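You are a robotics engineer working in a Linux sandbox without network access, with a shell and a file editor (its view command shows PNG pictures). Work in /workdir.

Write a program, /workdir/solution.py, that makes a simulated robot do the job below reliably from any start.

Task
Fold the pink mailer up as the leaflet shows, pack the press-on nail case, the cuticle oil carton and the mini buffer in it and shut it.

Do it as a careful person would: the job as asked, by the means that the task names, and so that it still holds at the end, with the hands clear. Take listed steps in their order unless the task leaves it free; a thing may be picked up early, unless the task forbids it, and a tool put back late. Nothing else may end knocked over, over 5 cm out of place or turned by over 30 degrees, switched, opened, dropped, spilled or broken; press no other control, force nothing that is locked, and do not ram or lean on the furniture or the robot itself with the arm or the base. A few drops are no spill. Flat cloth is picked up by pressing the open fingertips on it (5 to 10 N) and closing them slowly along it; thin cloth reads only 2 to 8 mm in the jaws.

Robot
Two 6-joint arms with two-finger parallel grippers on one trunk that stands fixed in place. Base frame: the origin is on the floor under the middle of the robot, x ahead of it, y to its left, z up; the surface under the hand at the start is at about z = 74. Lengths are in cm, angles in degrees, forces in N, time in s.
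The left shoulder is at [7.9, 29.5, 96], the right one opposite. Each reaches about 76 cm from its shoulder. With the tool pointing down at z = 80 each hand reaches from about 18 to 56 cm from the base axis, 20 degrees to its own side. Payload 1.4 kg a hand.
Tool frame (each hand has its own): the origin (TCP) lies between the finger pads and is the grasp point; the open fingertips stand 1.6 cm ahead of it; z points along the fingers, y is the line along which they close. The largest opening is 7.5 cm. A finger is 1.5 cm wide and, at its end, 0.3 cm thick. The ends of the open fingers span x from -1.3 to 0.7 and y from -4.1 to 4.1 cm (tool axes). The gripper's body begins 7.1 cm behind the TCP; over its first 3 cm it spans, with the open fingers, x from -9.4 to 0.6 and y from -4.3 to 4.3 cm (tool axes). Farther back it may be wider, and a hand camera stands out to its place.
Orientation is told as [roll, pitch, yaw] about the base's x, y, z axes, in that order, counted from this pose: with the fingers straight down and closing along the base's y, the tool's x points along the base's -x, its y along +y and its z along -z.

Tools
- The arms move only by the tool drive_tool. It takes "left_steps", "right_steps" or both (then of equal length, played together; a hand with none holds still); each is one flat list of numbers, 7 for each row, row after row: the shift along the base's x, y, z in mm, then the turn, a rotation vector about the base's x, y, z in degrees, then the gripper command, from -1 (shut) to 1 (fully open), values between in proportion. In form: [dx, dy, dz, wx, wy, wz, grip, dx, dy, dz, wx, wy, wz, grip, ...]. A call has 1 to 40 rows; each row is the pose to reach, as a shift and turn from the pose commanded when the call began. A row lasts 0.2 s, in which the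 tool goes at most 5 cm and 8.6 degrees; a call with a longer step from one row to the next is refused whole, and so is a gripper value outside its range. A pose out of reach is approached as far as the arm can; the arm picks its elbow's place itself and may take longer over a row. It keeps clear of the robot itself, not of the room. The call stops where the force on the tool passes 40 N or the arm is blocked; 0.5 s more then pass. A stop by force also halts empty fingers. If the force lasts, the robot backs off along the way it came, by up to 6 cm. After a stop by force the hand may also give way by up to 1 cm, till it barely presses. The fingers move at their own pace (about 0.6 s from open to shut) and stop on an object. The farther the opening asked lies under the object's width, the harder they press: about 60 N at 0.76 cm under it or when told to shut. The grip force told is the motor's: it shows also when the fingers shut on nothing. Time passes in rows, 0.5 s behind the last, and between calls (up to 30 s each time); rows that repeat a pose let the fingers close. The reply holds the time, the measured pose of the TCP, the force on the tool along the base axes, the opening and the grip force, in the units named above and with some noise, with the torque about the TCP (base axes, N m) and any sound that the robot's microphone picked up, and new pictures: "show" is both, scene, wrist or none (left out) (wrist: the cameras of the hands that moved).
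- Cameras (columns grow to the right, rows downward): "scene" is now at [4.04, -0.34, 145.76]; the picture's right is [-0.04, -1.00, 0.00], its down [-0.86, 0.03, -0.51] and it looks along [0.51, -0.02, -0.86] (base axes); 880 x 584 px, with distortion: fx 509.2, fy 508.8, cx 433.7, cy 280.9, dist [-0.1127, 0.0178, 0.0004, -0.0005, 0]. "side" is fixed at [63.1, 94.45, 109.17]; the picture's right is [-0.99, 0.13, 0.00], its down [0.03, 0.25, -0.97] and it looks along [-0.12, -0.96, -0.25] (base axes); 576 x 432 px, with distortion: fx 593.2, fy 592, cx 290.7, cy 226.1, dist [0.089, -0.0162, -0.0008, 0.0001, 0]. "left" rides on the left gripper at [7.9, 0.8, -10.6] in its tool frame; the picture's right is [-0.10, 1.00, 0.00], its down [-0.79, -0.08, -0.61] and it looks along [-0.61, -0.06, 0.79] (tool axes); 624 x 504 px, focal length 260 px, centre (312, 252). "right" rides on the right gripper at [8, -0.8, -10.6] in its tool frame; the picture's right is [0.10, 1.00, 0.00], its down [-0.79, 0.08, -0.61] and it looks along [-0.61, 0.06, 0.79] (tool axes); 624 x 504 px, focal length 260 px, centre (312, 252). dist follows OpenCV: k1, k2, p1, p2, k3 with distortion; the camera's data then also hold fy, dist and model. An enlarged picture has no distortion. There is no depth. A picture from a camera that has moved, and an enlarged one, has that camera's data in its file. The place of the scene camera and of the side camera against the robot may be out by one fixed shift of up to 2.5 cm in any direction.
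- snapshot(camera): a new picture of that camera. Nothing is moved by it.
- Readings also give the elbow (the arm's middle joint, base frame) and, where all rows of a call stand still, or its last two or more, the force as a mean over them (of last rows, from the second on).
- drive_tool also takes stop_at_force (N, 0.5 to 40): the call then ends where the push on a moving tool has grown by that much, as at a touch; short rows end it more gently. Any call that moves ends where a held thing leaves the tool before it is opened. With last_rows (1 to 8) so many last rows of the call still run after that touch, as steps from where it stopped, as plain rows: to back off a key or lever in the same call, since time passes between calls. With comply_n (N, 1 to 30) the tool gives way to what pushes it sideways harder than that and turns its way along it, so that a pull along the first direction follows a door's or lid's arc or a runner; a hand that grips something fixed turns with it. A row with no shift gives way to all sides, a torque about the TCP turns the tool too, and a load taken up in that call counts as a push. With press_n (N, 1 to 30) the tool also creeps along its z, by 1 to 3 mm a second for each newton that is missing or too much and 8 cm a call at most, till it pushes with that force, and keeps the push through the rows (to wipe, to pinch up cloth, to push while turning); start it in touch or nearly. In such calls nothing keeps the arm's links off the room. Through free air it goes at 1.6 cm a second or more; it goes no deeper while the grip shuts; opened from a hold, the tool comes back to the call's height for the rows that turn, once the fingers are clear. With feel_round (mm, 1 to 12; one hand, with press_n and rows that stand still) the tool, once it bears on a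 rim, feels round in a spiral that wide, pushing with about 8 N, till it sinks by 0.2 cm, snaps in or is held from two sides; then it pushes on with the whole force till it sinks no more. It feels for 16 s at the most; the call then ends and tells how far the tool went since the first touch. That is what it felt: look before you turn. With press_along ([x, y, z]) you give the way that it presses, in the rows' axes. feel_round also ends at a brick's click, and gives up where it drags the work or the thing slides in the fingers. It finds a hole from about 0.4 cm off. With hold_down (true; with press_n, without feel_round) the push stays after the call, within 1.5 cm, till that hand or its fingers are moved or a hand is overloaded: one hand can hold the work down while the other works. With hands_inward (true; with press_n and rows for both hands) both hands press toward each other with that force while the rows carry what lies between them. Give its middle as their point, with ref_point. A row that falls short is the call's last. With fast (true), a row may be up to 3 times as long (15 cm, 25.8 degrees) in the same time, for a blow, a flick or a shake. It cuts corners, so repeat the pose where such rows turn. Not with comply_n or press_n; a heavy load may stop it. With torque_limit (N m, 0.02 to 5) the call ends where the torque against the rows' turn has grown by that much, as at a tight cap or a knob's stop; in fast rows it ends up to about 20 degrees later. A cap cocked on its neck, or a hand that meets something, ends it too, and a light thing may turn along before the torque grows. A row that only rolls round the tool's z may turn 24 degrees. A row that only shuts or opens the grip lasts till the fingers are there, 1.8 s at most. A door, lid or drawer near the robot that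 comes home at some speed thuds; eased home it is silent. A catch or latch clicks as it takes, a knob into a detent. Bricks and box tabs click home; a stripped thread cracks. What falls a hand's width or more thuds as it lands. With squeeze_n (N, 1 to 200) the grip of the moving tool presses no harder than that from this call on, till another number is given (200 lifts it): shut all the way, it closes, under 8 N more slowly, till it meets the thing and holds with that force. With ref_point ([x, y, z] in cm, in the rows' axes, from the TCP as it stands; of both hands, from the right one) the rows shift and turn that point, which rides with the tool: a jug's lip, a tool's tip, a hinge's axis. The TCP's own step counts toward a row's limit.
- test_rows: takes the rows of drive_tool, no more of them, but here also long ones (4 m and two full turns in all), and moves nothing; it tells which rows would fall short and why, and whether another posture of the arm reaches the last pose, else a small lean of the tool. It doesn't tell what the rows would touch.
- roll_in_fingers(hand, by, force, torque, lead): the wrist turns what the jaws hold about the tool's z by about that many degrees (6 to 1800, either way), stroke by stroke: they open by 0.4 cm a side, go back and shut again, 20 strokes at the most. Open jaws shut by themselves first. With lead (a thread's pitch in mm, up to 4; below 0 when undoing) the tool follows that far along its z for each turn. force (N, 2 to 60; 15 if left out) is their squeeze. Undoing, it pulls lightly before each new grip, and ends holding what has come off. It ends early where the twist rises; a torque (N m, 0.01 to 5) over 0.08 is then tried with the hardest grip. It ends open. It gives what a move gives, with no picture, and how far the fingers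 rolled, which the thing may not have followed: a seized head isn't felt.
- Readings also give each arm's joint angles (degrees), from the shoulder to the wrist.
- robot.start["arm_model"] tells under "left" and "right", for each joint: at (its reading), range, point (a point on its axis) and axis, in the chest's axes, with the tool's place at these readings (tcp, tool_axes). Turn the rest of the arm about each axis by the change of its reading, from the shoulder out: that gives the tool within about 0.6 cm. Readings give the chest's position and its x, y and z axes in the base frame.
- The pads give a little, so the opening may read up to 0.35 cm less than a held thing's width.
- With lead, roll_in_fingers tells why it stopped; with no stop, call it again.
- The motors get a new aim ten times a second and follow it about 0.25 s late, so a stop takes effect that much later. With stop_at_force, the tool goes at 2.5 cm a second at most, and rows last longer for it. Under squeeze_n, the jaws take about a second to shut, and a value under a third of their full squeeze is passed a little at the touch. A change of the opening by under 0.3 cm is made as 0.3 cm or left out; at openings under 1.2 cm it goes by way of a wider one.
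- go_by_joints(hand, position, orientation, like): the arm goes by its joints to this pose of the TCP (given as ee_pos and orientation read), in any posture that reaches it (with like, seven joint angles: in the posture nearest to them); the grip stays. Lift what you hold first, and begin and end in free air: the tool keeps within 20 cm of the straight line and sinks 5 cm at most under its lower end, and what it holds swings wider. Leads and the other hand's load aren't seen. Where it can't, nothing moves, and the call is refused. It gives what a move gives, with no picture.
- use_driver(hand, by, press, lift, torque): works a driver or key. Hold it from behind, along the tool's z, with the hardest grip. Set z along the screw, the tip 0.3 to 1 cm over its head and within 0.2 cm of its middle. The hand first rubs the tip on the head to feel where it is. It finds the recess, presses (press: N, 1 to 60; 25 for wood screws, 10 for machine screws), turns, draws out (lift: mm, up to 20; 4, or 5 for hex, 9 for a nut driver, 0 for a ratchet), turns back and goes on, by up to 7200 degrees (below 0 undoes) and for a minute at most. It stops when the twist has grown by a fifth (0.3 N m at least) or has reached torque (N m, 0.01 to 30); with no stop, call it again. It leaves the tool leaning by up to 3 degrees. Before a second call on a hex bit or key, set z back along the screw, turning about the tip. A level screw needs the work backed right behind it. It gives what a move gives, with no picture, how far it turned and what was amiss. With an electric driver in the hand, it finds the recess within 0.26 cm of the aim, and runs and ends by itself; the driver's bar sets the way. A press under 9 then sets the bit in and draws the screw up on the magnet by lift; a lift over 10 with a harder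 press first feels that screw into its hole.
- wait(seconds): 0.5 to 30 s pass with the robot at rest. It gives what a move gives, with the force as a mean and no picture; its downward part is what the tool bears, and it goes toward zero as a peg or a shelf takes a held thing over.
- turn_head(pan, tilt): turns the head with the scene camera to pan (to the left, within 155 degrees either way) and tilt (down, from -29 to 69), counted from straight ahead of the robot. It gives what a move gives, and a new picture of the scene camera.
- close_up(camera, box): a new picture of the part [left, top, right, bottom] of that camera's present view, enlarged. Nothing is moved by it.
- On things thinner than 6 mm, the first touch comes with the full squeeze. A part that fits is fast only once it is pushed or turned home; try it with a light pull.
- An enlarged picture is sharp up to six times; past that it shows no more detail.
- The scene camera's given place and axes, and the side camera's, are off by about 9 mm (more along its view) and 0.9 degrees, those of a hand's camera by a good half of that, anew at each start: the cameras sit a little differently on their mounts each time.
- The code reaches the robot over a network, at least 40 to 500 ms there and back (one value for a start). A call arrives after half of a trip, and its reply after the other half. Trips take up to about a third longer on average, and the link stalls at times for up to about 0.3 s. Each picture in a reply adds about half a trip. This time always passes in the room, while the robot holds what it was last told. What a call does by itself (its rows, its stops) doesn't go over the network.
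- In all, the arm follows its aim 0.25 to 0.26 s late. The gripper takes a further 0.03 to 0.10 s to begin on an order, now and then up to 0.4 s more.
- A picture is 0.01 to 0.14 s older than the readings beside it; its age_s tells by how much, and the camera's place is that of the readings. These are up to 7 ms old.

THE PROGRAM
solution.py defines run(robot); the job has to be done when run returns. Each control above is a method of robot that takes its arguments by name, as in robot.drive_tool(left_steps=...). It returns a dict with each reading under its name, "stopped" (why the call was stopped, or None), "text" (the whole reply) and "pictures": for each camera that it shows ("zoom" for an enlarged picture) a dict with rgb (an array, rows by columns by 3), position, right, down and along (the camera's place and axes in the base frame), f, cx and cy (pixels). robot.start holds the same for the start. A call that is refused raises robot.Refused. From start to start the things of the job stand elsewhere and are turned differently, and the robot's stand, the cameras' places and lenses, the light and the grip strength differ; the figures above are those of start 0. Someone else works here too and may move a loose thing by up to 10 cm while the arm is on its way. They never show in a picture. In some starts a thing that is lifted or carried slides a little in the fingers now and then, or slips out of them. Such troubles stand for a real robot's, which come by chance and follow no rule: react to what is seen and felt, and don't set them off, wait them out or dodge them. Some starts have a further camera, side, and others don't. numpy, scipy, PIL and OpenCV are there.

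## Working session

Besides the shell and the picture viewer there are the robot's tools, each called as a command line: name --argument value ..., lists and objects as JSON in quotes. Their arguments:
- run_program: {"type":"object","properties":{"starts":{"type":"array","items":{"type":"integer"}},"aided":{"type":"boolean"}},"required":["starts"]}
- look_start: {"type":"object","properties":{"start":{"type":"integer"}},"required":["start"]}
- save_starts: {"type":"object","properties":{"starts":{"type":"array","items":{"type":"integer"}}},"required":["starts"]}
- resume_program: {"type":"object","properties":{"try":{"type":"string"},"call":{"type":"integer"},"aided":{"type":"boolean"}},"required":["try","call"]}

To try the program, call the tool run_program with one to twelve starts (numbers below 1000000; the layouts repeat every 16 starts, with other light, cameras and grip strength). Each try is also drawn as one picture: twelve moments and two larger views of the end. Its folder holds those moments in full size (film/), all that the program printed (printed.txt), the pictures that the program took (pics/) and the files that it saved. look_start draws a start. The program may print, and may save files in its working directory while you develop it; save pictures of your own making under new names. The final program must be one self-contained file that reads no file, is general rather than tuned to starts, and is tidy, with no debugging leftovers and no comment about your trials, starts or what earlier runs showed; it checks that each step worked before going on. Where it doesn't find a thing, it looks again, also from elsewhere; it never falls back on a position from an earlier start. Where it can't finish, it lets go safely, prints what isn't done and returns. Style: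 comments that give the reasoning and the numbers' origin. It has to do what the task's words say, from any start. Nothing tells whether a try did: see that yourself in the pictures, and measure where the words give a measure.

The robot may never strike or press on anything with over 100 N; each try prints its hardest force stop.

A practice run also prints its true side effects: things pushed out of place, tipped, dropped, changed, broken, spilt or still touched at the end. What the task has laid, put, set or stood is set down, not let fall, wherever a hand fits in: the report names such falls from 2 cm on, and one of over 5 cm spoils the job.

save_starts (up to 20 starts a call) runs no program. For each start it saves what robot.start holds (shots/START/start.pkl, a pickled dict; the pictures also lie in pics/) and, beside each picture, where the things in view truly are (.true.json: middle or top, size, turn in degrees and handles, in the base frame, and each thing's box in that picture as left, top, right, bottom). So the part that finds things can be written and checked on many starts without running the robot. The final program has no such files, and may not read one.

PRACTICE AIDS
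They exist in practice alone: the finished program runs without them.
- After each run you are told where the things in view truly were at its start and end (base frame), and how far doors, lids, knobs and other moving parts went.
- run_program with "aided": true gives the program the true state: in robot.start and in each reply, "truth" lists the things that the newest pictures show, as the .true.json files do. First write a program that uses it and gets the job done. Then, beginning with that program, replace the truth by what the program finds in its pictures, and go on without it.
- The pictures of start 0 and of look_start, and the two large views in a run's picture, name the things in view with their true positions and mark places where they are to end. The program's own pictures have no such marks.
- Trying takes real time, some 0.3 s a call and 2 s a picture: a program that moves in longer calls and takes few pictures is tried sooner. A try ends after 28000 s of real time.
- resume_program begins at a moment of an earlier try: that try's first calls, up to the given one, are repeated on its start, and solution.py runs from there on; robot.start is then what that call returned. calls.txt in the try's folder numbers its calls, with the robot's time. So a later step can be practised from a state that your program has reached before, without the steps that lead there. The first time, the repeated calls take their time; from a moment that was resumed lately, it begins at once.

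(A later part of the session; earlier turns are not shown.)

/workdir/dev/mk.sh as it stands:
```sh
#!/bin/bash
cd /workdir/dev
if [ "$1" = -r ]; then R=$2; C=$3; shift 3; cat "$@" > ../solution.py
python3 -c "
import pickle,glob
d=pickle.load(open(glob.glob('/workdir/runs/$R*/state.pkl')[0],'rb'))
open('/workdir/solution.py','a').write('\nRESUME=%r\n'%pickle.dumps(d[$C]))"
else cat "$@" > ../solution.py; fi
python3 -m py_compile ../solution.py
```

```bash
cd /workdir/src; cat > tt <<'E'
#!/bin/bash
W=${W:-150} ./tr $1 $2 $3 | sed -E 's/\] \[[^]]*\] push/] p/; s/tip//; s/ p\[-?0 -?0 -?0\]//' | grep -v '^$'
E
chmod +x tt; ./lg 119_start13 526 856 | grep -v "^While"; ./tt 119_start13 843 854; echo; grep -E "^[0-9] look" ../runs/119_start1/log.txt; ./tt 119_start1 4 9
```

```text
526 measure l 0.3 fearR~86/68 fearL~100/69 bearL~91/90 {fearL=69 bearL=90}
== 526 roll the side walls in 2121s
526 PLAN roll_over 1.9 l| r
529 measure l 0.5 fearR~62/68 fearL~81/69 bearL~94/90 {front=85}
536-547 follow outerL 84/89 topL 38/22 innerL 38/5 [-0.8 0.4 3.9] {back=76 bearR=95 fearL=89 outerL=89 topL=22 innerL=5 y=-14.9 yaw=-72 TILT 1}
550 measure l 1.7 fearR~62/68 fearL~83/90 outerL~90/90 topL~10/21 innerL~10/4 d[-0.1 0.4]-3 {back=88}
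550-556 follow outerL 90/90 topL 75/89 innerL 75/71 [1.8 1.9 2.5] {topL=89 innerL=71}
>> 560 heard: click, click
569 stock front~90/88 back~90/89 outerL~90/90 {front=88 bearR=80 topL=81 innerL=99 yaw=-75}
== 569 turn the ears in 2291s
569 PLAN swing_in 1.3 r| l
571 look l 0.4 front~90/88 
575 grip front 0.22
577 look r 0.4 front~90/90 fearR~70/68 {front=90}
578-586 follow fearR 170/172 [4.5 7.6 -1] {fearR=172}
590 measure r 0.5 fearR~93/95 {fearR=95}
== 590 roll the side walls in 2362s
596 look r 0.9 front~90/91 
600 grip front 0.22
606 stock fearR~101/95 {x=40.1 y=-12.4 yaw=-90}
606 PLAN swing_in 1.7 r| l
608 look l 0.4 fearR~101/95 outerL~90/90 
611 grip outerL 0.86
613 look r 0.6 back~90/89 bearR~80/79 
614-619 follow bearR 170/161 [2.2 -7 4] {bearR=161}
623 measure r 0.3 bearR~86/85 {fearR=92 bearR=85}
623 PLAN roll_over 1.5 r| l
626 measure r 0.8 fearR~95/92 bearR~88/85 wingL~71/79 
630-641 follow outerR 84/90 topR 38/42 innerR 38/11 [0.7 0.1 6] {bearR=90 outerR=90 topR=42 innerR=11}
643 measure r 1.4 outerR~89/90 topR~31/42 innerR~31/11 
643-648 follow outerR 90/89 topR 75/98 innerR 75/53 [-1.3 -0 5.2] {topR=98 innerR=53}
663 stock front~90/90 back~90/89 outerR~90/90 {fearR=90 topR=79 innerR=100 y=-11.7}
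== 663 roll the side walls in 2606s
663 PLAN press_top 2.5 r [9.5 0] z[0 0 -1] x[-0.9 -0.5 0]
665 look r 0.3 
>> 670 heard: click, click
675 stock front~90/90 back~90/89 outerR~90/90 {topR=90 innerR=90}
== 675 pack the press-on nail case 2635s
677 stock 
681 goods tray[-26.3 22 0]-89 case[-20.3 22.2 0.4]-89 true[-20.5 22.3 0.4]-89 t0 carton[-27.3 22 0.4]-89 true[-27.7 22.2 0.4]-89 t0 buffer[-32.9 21.9 
681 PLAN pick_and_put 1.5 l [9.8 -16 -2.6 1.8 180] z[0.5 0.2 -0.8] x[-0.9 0.1 -0.5]
683 look_at True 0.8
685 look_at True 0.3
694 look l 0.7 
695 in_hand [0.2 -0 0]
701 PLAN look_in 2.5 r [0 0] z[0 0 -1] x[1 0 0]
704 look r 1.9 d[-1.1 -1.2]-4 {x=41.0 y=-10.8 yaw=-87}
704 look_in case[-2.5 1.6 0.3]1 true[-2.6 2.3 0.3]1 t0 True
== 704 pack the cuticle oil carton 2706s
707 stock wingL~71/79 
710 goods tray[-23.8 23 0]87 carton[-24.9 22.7 0.4]87 true[-25.2 23.1 0.4]87 t0 buffer[-30.4 23.1 0.4]87 true[-30.8 23.2 0.4]87 t0
710 PLAN pick_and_put 2.0 l [0 16 -1.5 -2.9 180] z[0.5 -0.2 -0.8] x[-0.9 -0.1 -0.5]
712 look_at True 1.1
714 look_at True 0.2
723 look l 0.7 {wingL=71}
724 in_hand [-0.1 0.1 0]
732 PLAN look_in 2.5 r [0 0] z[0 0 -1] x[1 -0 0]
735 look r 0.7 
735 look_in carton[-1.4 -2.6 0.3]0 true[-1.4 -2.6 0.2]0 t0 True
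== 735 pack the mini buffer 2779s
738 stock 
740 goods tray[-23.8 23 0]87 buffer[-30.4 23.1 0.4]87 true[-30.8 23.3 0.4]87 t0
740 PLAN pick_and_put 1.8 l [0 16 5.7 0.7 270] z[0.2 0.5 -0.8] x[0.1 -0.9 -0.5]
742 look_at True 1.0
744 look_at True 0.3
753 look l 0.5 
754 in_hand [-0.4 0.1 0]
760 PLAN look_in 2.5 r [0 0] z[0 0 -1] x[1 -0 0]
763 look r 0.7 
763 look_in buffer[5.2 0.3 0.3]88 true[5.3 0.3 0.3]89 t0 True
== 763 fold the tuck flap 2855s
765 look r 0.3 front~90/90 
768 grip front 0.22
774 stock {x=37.0 y=-8.2 yaw=-160}
776 look l 0.5 front~90/90 
780 grip front 0.22
786 stock {y=-6.7}
786 PLAN carry 0.9 r| l
788 look l 0.6 front~90/91 
792 grip front 0.22
794 look r 0.4 lid~-62/-62 tuck~0/1 
798 grip tuck 0.22
808 measure r 1.1 lid~-55/-54 tuck~71/71 wingR~94/94 wingL~67/72 {lid=-54 tuck=71 y=-7.5}
808 PLAN hem 2.5 r| l
810 look r 0.7 lid~-54/-54 tuck~72/71 
813-818 follow tuck 137/130 [-1.5 4.6 3.2] {back=91 lid=-61 tuck=130 y=-5.7}
827 measure r 1.6 lid~-9/-10 tuck~105/104 {lid=-10 tuck=104 x=38.9 y=-6.4}
== 827 shut the lid 3103s
827 PLAN tuck_in 2.5 r [4.4 5.2] z[-0.3 0.2 -0.9] x[1 0.1 -0.3]
829 look r 0.5 lid~-11/-10 tuck~104/104 
835 measure r 1.0 lid~34/12 tuck~118/121 {lid=12 tuck=121 y=-4.9 yaw=-163}
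>> 847 stopped in row 18 (right hand): the held thing left the tool; the commanded pose is now the measured one
Trying to shut the lid: the right hand stopped: stopped in row 18 (right hand): the held thing left the tool; the commanded pose is now the measured o
>> 854 heard: thud
843 r [-0.7 -2.2 9.3] lag[0.7 0 -2.8] p[0 0 -6] F[5 6 19] o4.42
844 r [-0.7 -2.9 9.8] lag[0.7 0.6 -3] p[0 0 -8] F[3 4 22] o4.38
845 r [-0.4 -2.8 9.4] lag[0.4 0.5 -2.6] p[0 0 -15] F[0 3 28] o4.38
846 r [-0.2 -2.8 9] lag[0.2 0.6 -2.2] p[0 0 -25] F[6 5 36] o4.38
847 r [-0.3 -2.7 10.9] lag[0 -0 0] F[1 1 -2] o3.86
848 r [-0.3 -2.8 10.9] lag[-0 0 0.1] F[-0 -1 1] o3.64
849 r [-0.3 -2.8 10.8] lag[-0 0.1 0] F[-4 -1 3] o3.64
850 r [-0.3 -2.9 10.8] lag[-0 0.1 0] F[-2 -0 2] o3.64
851 r [-0.3 -2.9 10.8] lag[0 0.1 0] F[-1 -1 1] o4.66
852 r [1.8 -3.6 16.7] lag[-0.2 -0.2 0.8] F[-0 1 -4] o4.48
853 r [2 -3.3 19] lag[-0.2 -0.2 0.7] F[-1 0 -5] o4.48
854 r [11.8 38.2 37.3] lag[-0.3 0.2 0.1] F[-1 1 -2] o7.46

5 look r by2.0 [-0.5 -2 -0.1][3 -2 0] d[-0.5 -2.6]1
4 r [-4.9 -3.1 4.4] lag[-0.1 0.1 0] F[-0 0 2] o7.49
6 r [-4.9 -3.1 1.4] lag[-0.1 0.1 0] F[6 2 2] o7.49
7 r [-5 -3.1 0.6] lag[-0 0.1 -0.2] p[0 0 -6] F[-0 1 10] o7.49
8 r [-4.9 -3.2 0.4] lag[-0.1 0.2 -0] p[0 0 -22] F[-1 0 26] o7.49
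9 r [-3.9 -3.8 0.6] lag[-0 -0 0] F[-0 -1 3] o7.49
```

```bash
cd /workdir/src; wc -l *.py; cat mk.sh; cat a_geo.py b_arm.py c_rig.py
```

```text
    98 a_geo.py
   121 b_arm.py
   188 c_rig.py
   142 d_model.py
    52 dry.py
   233 e_see.py
    27 ev.py
   157 f_find.py
    17 fmap.py
   197 g_plan.py
   434 h_ways.py
   280 i_bench.py
   229 j_fold.py
   180 k_pack.py
   183 l_job.py
    63 lib.py
     4 sub.py
     6 sv.py
     5 t.py
    41 t2.py
    14 t3.py
    17 x1.py
    13 x2.py
   136 z_debug.py
  2837 total
#!/bin/bash
# mk.sh            final program;   mk.sh [-r RUN CALL] -d 'python settings' [extra files]   debug build
cd /workdir/src
R=; if [ "$1" = -r ]; then R=$2; C=$3; shift 3; fi
cat [a-p]_*.py > ../solution.py
if [ "$1" = -d ]; then cat z_debug.py >> ../solution.py; echo "$2" >> ../solution.py; shift 2; [ -n "$1" ] && cat "$@" >> ../solution.py; fi
[ -n "$R" ] && python3 -c "
import pickle,glob
d=pickle.load(open(glob.glob('/workdir/runs/$R/state.pkl')[0],'rb'))
open('/workdir/solution.py','a').write('\nRESUME=%r\n'%d[$C])"
python3 -m py_compile ../solution.py
import re
from collections import namedtuple
from contextlib import suppress
from functools import partial
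from itertools import product

import cv2
import numpy as np
from scipy.optimize import least_squares
from scipy.sparse import csgraph, csr_matrix
from scipy.spatial.transform import Rotation

# ---------------------------------------------------------------- geometry (cm, degrees, N)

TABLE = 74.0
UP, ZERO = np.array([0.0, 0.0, 1.0]), np.zeros(3)
HANDS = ('left', 'right')
OTHER = {'left': 'right', 'right': 'left'}


def vec(*a):
    return np.array(a[0] if len(a) == 1 else a, float)


def norm(v):
    return np.linalg.norm(v, axis=-1)


def unit(v):
    return vec(v) / (norm(v)[..., None] + 1e-12)


def dot(a, b):
    return (a * b).sum(-1)


def cos(deg):
    return np.cos(np.radians(deg))


def sin(deg):
    return np.sin(np.radians(deg))


def atan2(y, x):
    return np.degrees(np.arctan2(y, x))


def wrap(deg, period=360):
    return (deg + period / 2) % period - period / 2


def spin(w):
    """The rotation matrix of a rotation vector."""
    return Rotation.from_rotvec(w, degrees=True).as_matrix()


def rot(axis, deg):
    return spin(unit(axis) * deg)


def rotvec(R):
    return Rotation.from_matrix(R).as_rotvec(degrees=True)


def axes(z, x):
    """Tool axes with the fingers along z and the camera's side as near to x as can be."""
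    z = unit(z)
    x = unit(x - z * dot(x, z)[..., None])
    return np.stack([x, np.cross(z, x), z], -1)


def box_gap(X, low, high):
    """How far points lie outside a box (below 0: inside)."""
    off = np.maximum(low - X, X - high)
    return norm(np.maximum(off, 0)) + np.minimum(off.max(-1), 0)


def project(cam, P):
    P = np.atleast_2d(P) - cam['position']
    depth = P @ cam['along']
    x, y = P @ cam['right'] / depth, P @ cam['down'] / depth
    if 'dist' in cam:
        k1, k2, p1, p2, k3 = cam['dist']
        r = x * x + y * y
        k = 1 + k1 * r + k2 * r * r + k3 * r ** 3
        x, y = x * k + 2 * p1 * x * y + p2 * (r + 2 * x * x), y * k + p1 * (r + 2 * y * y) + 2 * p2 * x * y
    return np.stack([cam['f'] * x + cam['cx'], cam.get('fy', cam['f']) * y + cam['cy']], -1)


class Failed(Exception):
    """A step did not work; the text says which."""


class OutOfReach(Failed):
    """The robot would not take a hand as far as it was asked."""


# ---------------------------------------------------------------- the arms

# Link lengths and joint ranges as robot.start['arm_model'] gives them; the left arm mirrors the right.
MIRROR = {'right': 1, 'left': -1}
FOOT = {'right': vec(6, -30, 96), 'left': vec(6, 30, 96)}
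UPPER_ARM, FOREARM, FOREARM_BEND, WRIST = 26.4, 25.22, 13.76, 7.39
TCP_FROM_WRIST, CAMERA = vec(4.39, 0, 16.63), vec(8, 0, -10.6)
RANGES = vec([(-148, 173), (-88, 118), (2, 175), (-88, 88), (2, 178), (-118, 118)])
STIFFNESS = vec(75, 75, 78, 12, 13, 12)  # N m a radian: the joints' torque over their lag while the hand presses
TIP = 1.6
WIDE = 7.5


def arm_plane(azimuth):
    """The way out from the shoulder, and the way across the arm's plane."""
    out = np.stack([cos(azimuth), sin(azimuth), 0 * azimuth], -1)
    return out, np.cross(UP, out)


def dipped(out, deg):
    return out * cos(deg)[..., None] - UP * sin(deg)[..., None]


def ik(hand, P, R, bias=0.0):
    """Joint angles for TCP poses, the degrees that their biased readings have left to the nearest limit, and shoulder, elbow and wrist joints."""
    wrist = P - R @ TCP_FROM_WRIST
    azimuth = atan2(wrist[..., 1] - FOOT[hand][1], wrist[..., 0] - FOOT[hand][0])
    out, across = arm_plane(azimuth)
    x, z = R[..., 0], R[..., 2]
    pitch = atan2(-z[..., 2], dot(z, out))
    swing = np.degrees(np.arcsin(np.clip(dot(z, across), -1, 1)))
    shoulder, knuckle = FOOT[hand] + 2 * out, wrist - WRIST * dipped(out, pitch)
    span = norm(knuckle - shoulder)

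    def angle_between(a, b, opposite):
        return np.degrees(np.arccos(np.clip((a * a + b * b - opposite ** 2) / (2 * a * b), -1, 1)))
    q2 = 90 - atan2((knuckle - shoulder)[..., 2], dot(knuckle - shoulder, out)) - angle_between(UPPER_ARM, span, FOREARM)
    q3 = 180 - angle_between(UPPER_ARM, FOREARM, span) + FOREARM_BEND
    x0, m = -dipped(out, pitch - 90), MIRROR[hand]
    q = np.stack([m * azimuth, q2, q3, pitch - q2 - q3 + 90, 90 - m * swing, m * atan2(dot(np.cross(x0, x), z), dot(x0, x))], -1)
    # A straight elbow is a limit too: a centimetre of reach left counts as 8 degrees.
    margin = np.minimum(np.minimum(q - bias - RANGES[:, 0], RANGES[:, 1] + bias - q).min(-1), 8 * (UPPER_ARM + FOREARM - span))
    return q, margin, (shoulder, shoulder + UPPER_ARM * dipped(out, q2 - 90), knuckle, wrist)


def fk(hand, q):
    m = MIRROR[hand]
    out, across = arm_plane(m * q[..., 0])
    forearm = q[..., 1] + q[..., 2] - 90
    pitch, swing, roll = forearm + q[..., 3], (m * (90 - q[..., 4]))[..., None], m * q[..., 5:]
    wrist = (FOOT[hand] + 2 * out + UPPER_ARM * dipped(out, q[..., 1] - 90)
             + FOREARM * dipped(out, forearm - FOREARM_BEND) + WRIST * dipped(out, pitch))
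    z, x0 = dipped(out, pitch) * cos(swing) + across * sin(swing), -dipped(out, pitch - 90)
    R = axes(z, x0 * cos(roll) + np.cross(z, x0) * sin(roll))
    return wrist + R @ TCP_FROM_WRIST, R


def levers(hand, q):
    """How far the fingertips move for a turn of each joint, in metres a radian."""
    P, R = fk(hand, q[..., None, :] + 0.1 * np.eye(7, 6))
    tips = P + TIP * R[..., 2]
    return (tips[..., :6, :] - tips[..., 6:, :]) / 100 / np.radians(0.1)


def slopes(hand, q):
    """The TCP's shift and turn for a degree of each joint."""
    P, R = fk(hand, q + 0.1 * np.eye(7, 6))
    return np.c_[P[:6] - P[6], rotvec(R[:6] @ R[6].T)].T / 0.1


def give(hand, q, push):
    """By how many degrees the joints yield when the fingertips push with a force."""
    return np.degrees(dot(levers(hand, q), push[..., None, :]) / STIFFNESS)


def push_for(hand, q, lag):
    """The force under which the fingertips lag so far behind their aim."""
    L = levers(hand, q)
    return np.linalg.solve(100 * L.T / STIFFNESS @ L + 0.01 * np.eye(3), lag)


def hand_balls():
    """Balls that fill a hand, as the pictures show it: x, y, z, radius, and the side to which each opens."""
    # A finger is a plate that widens at 45 degrees away from the camera, toward its 'heel', and thickens to 2.4 cm.
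    # Along its rim the balls lie so close that no card fits between them.
    plate = [(.4, 1.4), (.35, .6), (.25, -.35), (.15, -1.45), (0, -2.9), (-.4, -4.9),
             (-.45, 1.4), (-.95, .85), (-1.5, .2), (-2.15, -.55), (-2.85, -1.35), (-3.55, -2.3), (-4.6, -3.5), (-6.4, -4.7), (-8.6, -5.4),
             (-1.7, -2.4), (-2.6, -4.4)]
    radii = np.interp([-z for _, z in plate], (-1.6, 1.2, 5.5), (.18, .38, 1.2))
    balls = [(x, s * r, z, r, s) for (x, z), r in zip(plate, radii) for s in (-1, 1)]
    fingers = len(balls)
    balls += [(x, y, -7.5, 1.4, 0) for x in (-.7, -3.3, -5.9, -8.5) for y in (-3, -1, 1, 3)]
    balls += [(-4.4, 0, z, 3, 0) for z in (-10.5, -13, -15.5, -18)]
    balls += [(8.5, 0, -12, 2.3, 0), (5, 0, -12.4, .9, 0), (3, 0, -12.4, .9, 0), (1, 0, -12.4, .9, 0)]
    return vec(balls), fingers


BALLS, FINGER_BALLS = hand_balls()


def body(hand, P, R, opening):
    """Middles and radii of balls that fill hand and arm, and the degrees left to the joints' limits."""
    _, margin, (shoulder, elbow, knuckle, wrist) = ik(hand, P, R)
    local = BALLS[:, :3] + (np.asarray(opening)[..., None] * BALLS[:, 4] / 2)[..., None] * vec(0, 1, 0)
    back = unit(np.cross(wrist - knuckle, np.cross(UP, wrist - FOOT[hand])))
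    arm = [wrist + 5.5 * back, knuckle + 4 * back] + [knuckle + (elbow - knuckle) * k for k in np.linspace(0, 1, 6)]
    arm.append((shoulder + elbow) / 2)
    X = np.concatenate([P[..., None, :] + local @ np.swapaxes(R, -1, -2), np.stack(arm, -2)], -2)
    return X, np.r_[BALLS[:, 3], 3.8, 3.4, 4.2, 4.2, 4.4, 4.6, 5, 5.5, 5.5], margin


def fingertip(R, opening, toward):
    """From the TCP to the end of the gripping face of the finger that is farther toward a direction."""
    return R[..., 2] * TIP + R[..., 1] * (np.sign(dot(R[..., 1], toward)) * opening / 2)[..., None]


def corner_drop(R):
    """How far the lower corner of a leaning finger's 1.2 cm wide end lies under its middle."""
    return 0.6 * np.abs(R[..., 2, 0])[..., None] * UP


# ---------------------------------------------------------------- moving

# Friction stops each joint this far short of its aim (read off aim and arrival in free moves, less a sixth).
SLACK = vec(0.28, 1.15, 0.85, 1.1, 1.0, 0.9)
# How far the joints' readings (degrees) and the head's camera (cm) are usually off, and the noise of a pose that a hand's camera gives.
USUAL_ERROR, SIGHTING_NOISE = vec(0.5, 0.6, 0.5, 2.7, 1.3, 2.5, 1.2, 1.2, 0.8), vec(0.3, 0.3, 0.3, 0.8, 0.8, 0.8)
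# A pose to reach (None keeps the last), the force of the fingertips there, and the mailer as it then is.
Step = namedtuple('Step', 'p R jaws push mailer', defaults=(None, None, None, ZERO, None))


def in_small_steps(steps):
    """The same path with a step about every millimetre."""
    path = [steps[0]]
    for a, b in zip(steps, steps[1:]):
        turn, n = rotvec(b.R @ a.R.T), int(10 * norm(b.p - a.p)) + 1
        path += [Step(a.p + k * (b.p - a.p), spin(k * turn) @ a.R, a.jaws + k * (b.jaws - a.jaws), a.push + k * (b.push - a.push), b.mailer)
                 for k in np.arange(1, n + 1) / n]
    return path


class Hand:
    """What is known of one hand. Poses are true ones: readings put right by the joints' bias and by what its camera last saw."""

    def __init__(self, name, reading):
        self.name = name
        self.bias, self.shift, self.turn = np.zeros(6), np.zeros(3), np.eye(3)
        self.mounts, self.fixes, self.causes = [], np.zeros((0, 6)), np.zeros((0, 9))
        self.read(reading)
        self.jaws = self.opening
        self.resume()

    def read(self, reading):
        turned = Rotation.from_euler('xyz', reading[self.name + '_orientation'], degrees=True).as_matrix()
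        self.raw = vec(reading[self.name + '_ee_pos']), turned @ np.diag([-1.0, 1.0, -1.0])
        self.readings = ik(self.name, *self.raw)[0]
        self.opening = reading[self.name + '_opening']
        self.force = vec(reading[self.name + '_ft_force'])

    def resume(self):
        """After a stop the robot's aim is where the hand is."""
        self.joints, self.heading, self.push = self.readings, np.zeros(6), ZERO

    def check_aim(self):
        """Rows count from the last command, so an error in what that was would last. In free air it shows."""
        if norm(self.pose[0] - self.aim[0]) > 1:
            self.joints = self.readings

    def pose_at(self, joints):
        p, R = fk(self.name, joints + self.bias)
        return p + self.shift, self.turn @ R

    @property
    def pose(self):
        return self.pose_at(self.readings)

    @property
    def aim(self):
        return self.pose_at(self.joints)

    def errors(self):
        """The joints' bias and the head's offset that best explain all that the camera has shown so far."""
        A, y = self.causes, (self.fixes / SIGHTING_NOISE).ravel()
        return np.split(np.linalg.solve(A.T @ A + np.diag(USUAL_ERROR ** -2), A.T @ y), [6])

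    def put_right(self, shift, turn):
        p, R = self.pose[0] + shift, turn @ self.pose[1]
        self.fixes = np.vstack([self.fixes, np.r_[p - self.raw[0], rotvec(R @ self.raw[1].T)]])
        self.causes = np.vstack([self.causes, np.c_[slopes(self.name, self.readings), np.eye(6, 3)] / SIGHTING_NOISE[:, None]])
        self.bias = self.errors()[0]
        expected, Q = fk(self.name, self.readings + self.bias)
        self.shift, self.turn = p - expected, R @ Q.T

    def forget_posture(self):
        """What the bias does not explain holds only near the posture in which it was seen."""
        self.shift, self.turn = self.errors()[1], np.eye(3)

    def command(self, p, R, push):
        q = ik(self.name, p - self.shift, self.turn.T @ R)[0] - self.bias
        self.heading = np.clip(self.heading + (q - self.joints) / 0.15, -1, 1)
        self.joints, self.push = q, push
        return self.commanded()

    def commanded(self):
        """Each joint is led by its slack and by what it yields to the push, so that the hand keeps its pose."""
        q = self.joints + SLACK * self.heading + give(self.name, self.joints, self.push)
        # Where a wrist joint would pass its limit, the whole hand is shifted instead.
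        (p, R), (_, Q) = fk(self.name, q), fk(self.name, np.r_[q[:3], np.clip(q[3:], RANGES[3:, 0] + 2, RANGES[3:, 1] - 2)])
        return p + TIP * (R - Q)[:, 2], Q


class Rig:
    """The robot's calls, and the newest readings."""

    def __init__(self, robot):
        self.robot = robot
        self.hands = {name: Hand(name, robot.start) for name in HANDS}
        self.clicks = 0

    def call(self, name, **args):
        try:
            reply = getattr(self.robot, name)(**args)
        except self.robot.Refused as refusal:
            for hand in self.hands.values():
                hand.resume()
            raise Failed(f'the robot refused a call: {refusal}') from refusal
        for hand in self.hands.values():
            if hand.name + '_ee_pos' in reply:
                hand.read(reply)
        self.clicks += sum(line.count('click') for line in reply['text'].splitlines() if 'heard' in line)
        return reply

    def picture(self, camera):
        return self.call('snapshot', camera=camera)['pictures'][camera]

    def move(self, name, steps, stride=2.5, rest=0, **options):
        """Drive through steps, by stride cm a row at most; 3.5 N of push count as a centimetre."""
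        hand = self.hands[name]
        rows = [(*hand.commanded(), 0, hand.joints, hand.heading, hand.push)]
        for step in steps:
            (p, R), push = hand.aim, hand.push
            shift, turn = (ZERO if step.p is None else step.p - p), (ZERO if step.R is None else rotvec(step.R @ R.T))
            hand.jaws = hand.jaws if step.jaws is None else step.jaws
            n = int(max(norm(shift + (step.push - push) / 3.5) / stride, norm(turn) / 7) - 1e-3) + 1
            for k in np.arange(1, n + 1) / n:
                (a, Ra), (b, Rb) = rows[-1][:2], hand.command(p + shift * k, spin(turn * k) @ R, push + (step.push - push) * k)
                w = rotvec(Rb @ Ra.T)
                parts = int(max(norm(b - a) / 4.9, norm(w) / 8.5)) + 1
                rows += [(a + (b - a) * j, spin(w * j) @ Ra, hand.jaws, hand.joints, hand.heading, hand.push) for j in np.arange(1, parts + 1) / parts]
        rows += rows[-1:] * rest
        for first in range(0, len(rows) - 1, 40):
            reply = self.drive(name, rows[first:first + 41], **options)
            short = re.search(r'out of reach.*?\(row (\d+): (.*?);', reply['text'])
            if reply['stopped']:
                hand.resume()
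                raise Failed(f"the {name} hand stopped: {reply['stopped']}")
            if short:
                p, R, _, hand.joints, hand.heading, hand.push = rows[first + int(short[1]) - 1]
                if 'meet' in short[2]:
                    # Right at the robot's guard the next move might be refused too.
                    away = vec(2, 0, 0) if 'body' in short[2] else vec(0, -2 * MIRROR[name], 0)
                    self.drive(name, [(p, R), (p + away, R, hand.jaws)])
                    hand.joints = hand.joints + ik(name, p + away, R)[0] - ik(name, p, R)[0]
                raise OutOfReach(f'the {name} hand fell short: {short[2]}')

    def drive(self, name, rows, **options):
        """One call, from the pose in the first row through the poses and openings in the others."""
        p0, R0 = rows[0][:2]
        numbers = [float(v) for p, R, jaws, *_ in rows[1:] for v in (*(10 * (p - p0)), *rotvec(R @ R0.T), np.clip(2 * jaws / WIDE - 1, -1, 1))]
        return self.call('drive_tool', **{name + '_steps': numbers}, **options)

    def go(self, name, p=None, R=None, jaws=None, push=ZERO, **options):
        self.move(name, [Step(p, R, jaws, push)], **options)

    def follow(self, name, steps, pace=1.3, most=4.5, finger=ZERO):
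        """Work along a path against a load that is only roughly known. Gives the mailer as far as it was bent.

        The aim gains a pace with each call, but in the direction that the path has where the lagging hand truly is.
        If only one finger works, its side is given, so that the jaws may open or close on the way.
        """
        hand, path = self.hands[name], in_small_steps(steps)
        P = vec([step.p + fingertip(step.R, step.jaws, finger) for step in path])
        along = np.r_[0, np.cumsum(norm(np.diff(P, axis=0)))]
        tangents, i, lag, aside = unit(np.gradient(P, axis=0)), 0, 0.0, np.zeros(3)
        while along[-1] - along[i] > 0.25 and lag < most and norm(hand.push) < 23:
            k = min(np.searchsorted(along, along[i] + pace), len(P) - 1)
            try:
                self.move(name, [path[k]._replace(push=path[k].push + push_for(name, hand.joints, lag * tangents[k] + aside))], stride=0.7)
            except OutOfReach:
                lag = most
            tip = hand.pose[0] + fingertip(hand.pose[1], hand.opening, finger)
            i += np.argmin(norm(P[i:k + 25] - tip))
            lag += max(along[k] - along[i], 0.3) if k == len(P) - 1 else along[k] - along[i]
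            aside += 0.6 * (P[i] - tip)
            aside -= tangents[i] * (aside @ tangents[i])
            aside *= min(1, 2.5 / (norm(aside) + 1e-9))
        return path[i].mailer

    def settle(self, name, step, within=0.2, tries=2):
        """Add what the hand still lacks of a pose to its aim. More than friction explains is a touch, and is left."""
        hand = self.hands[name]
        for _ in range(tries):
            p, R = hand.pose
            error = rotvec(step.R @ R.T)
            if norm(step.p - p) > 1.3 or (norm(step.p - p) < within and norm(error) < 2.5):
                break
            self.go(name, hand.aim[0] + 0.9 * (step.p - p), spin(0.7 * error) @ hand.aim[1], push=hand.push)
```

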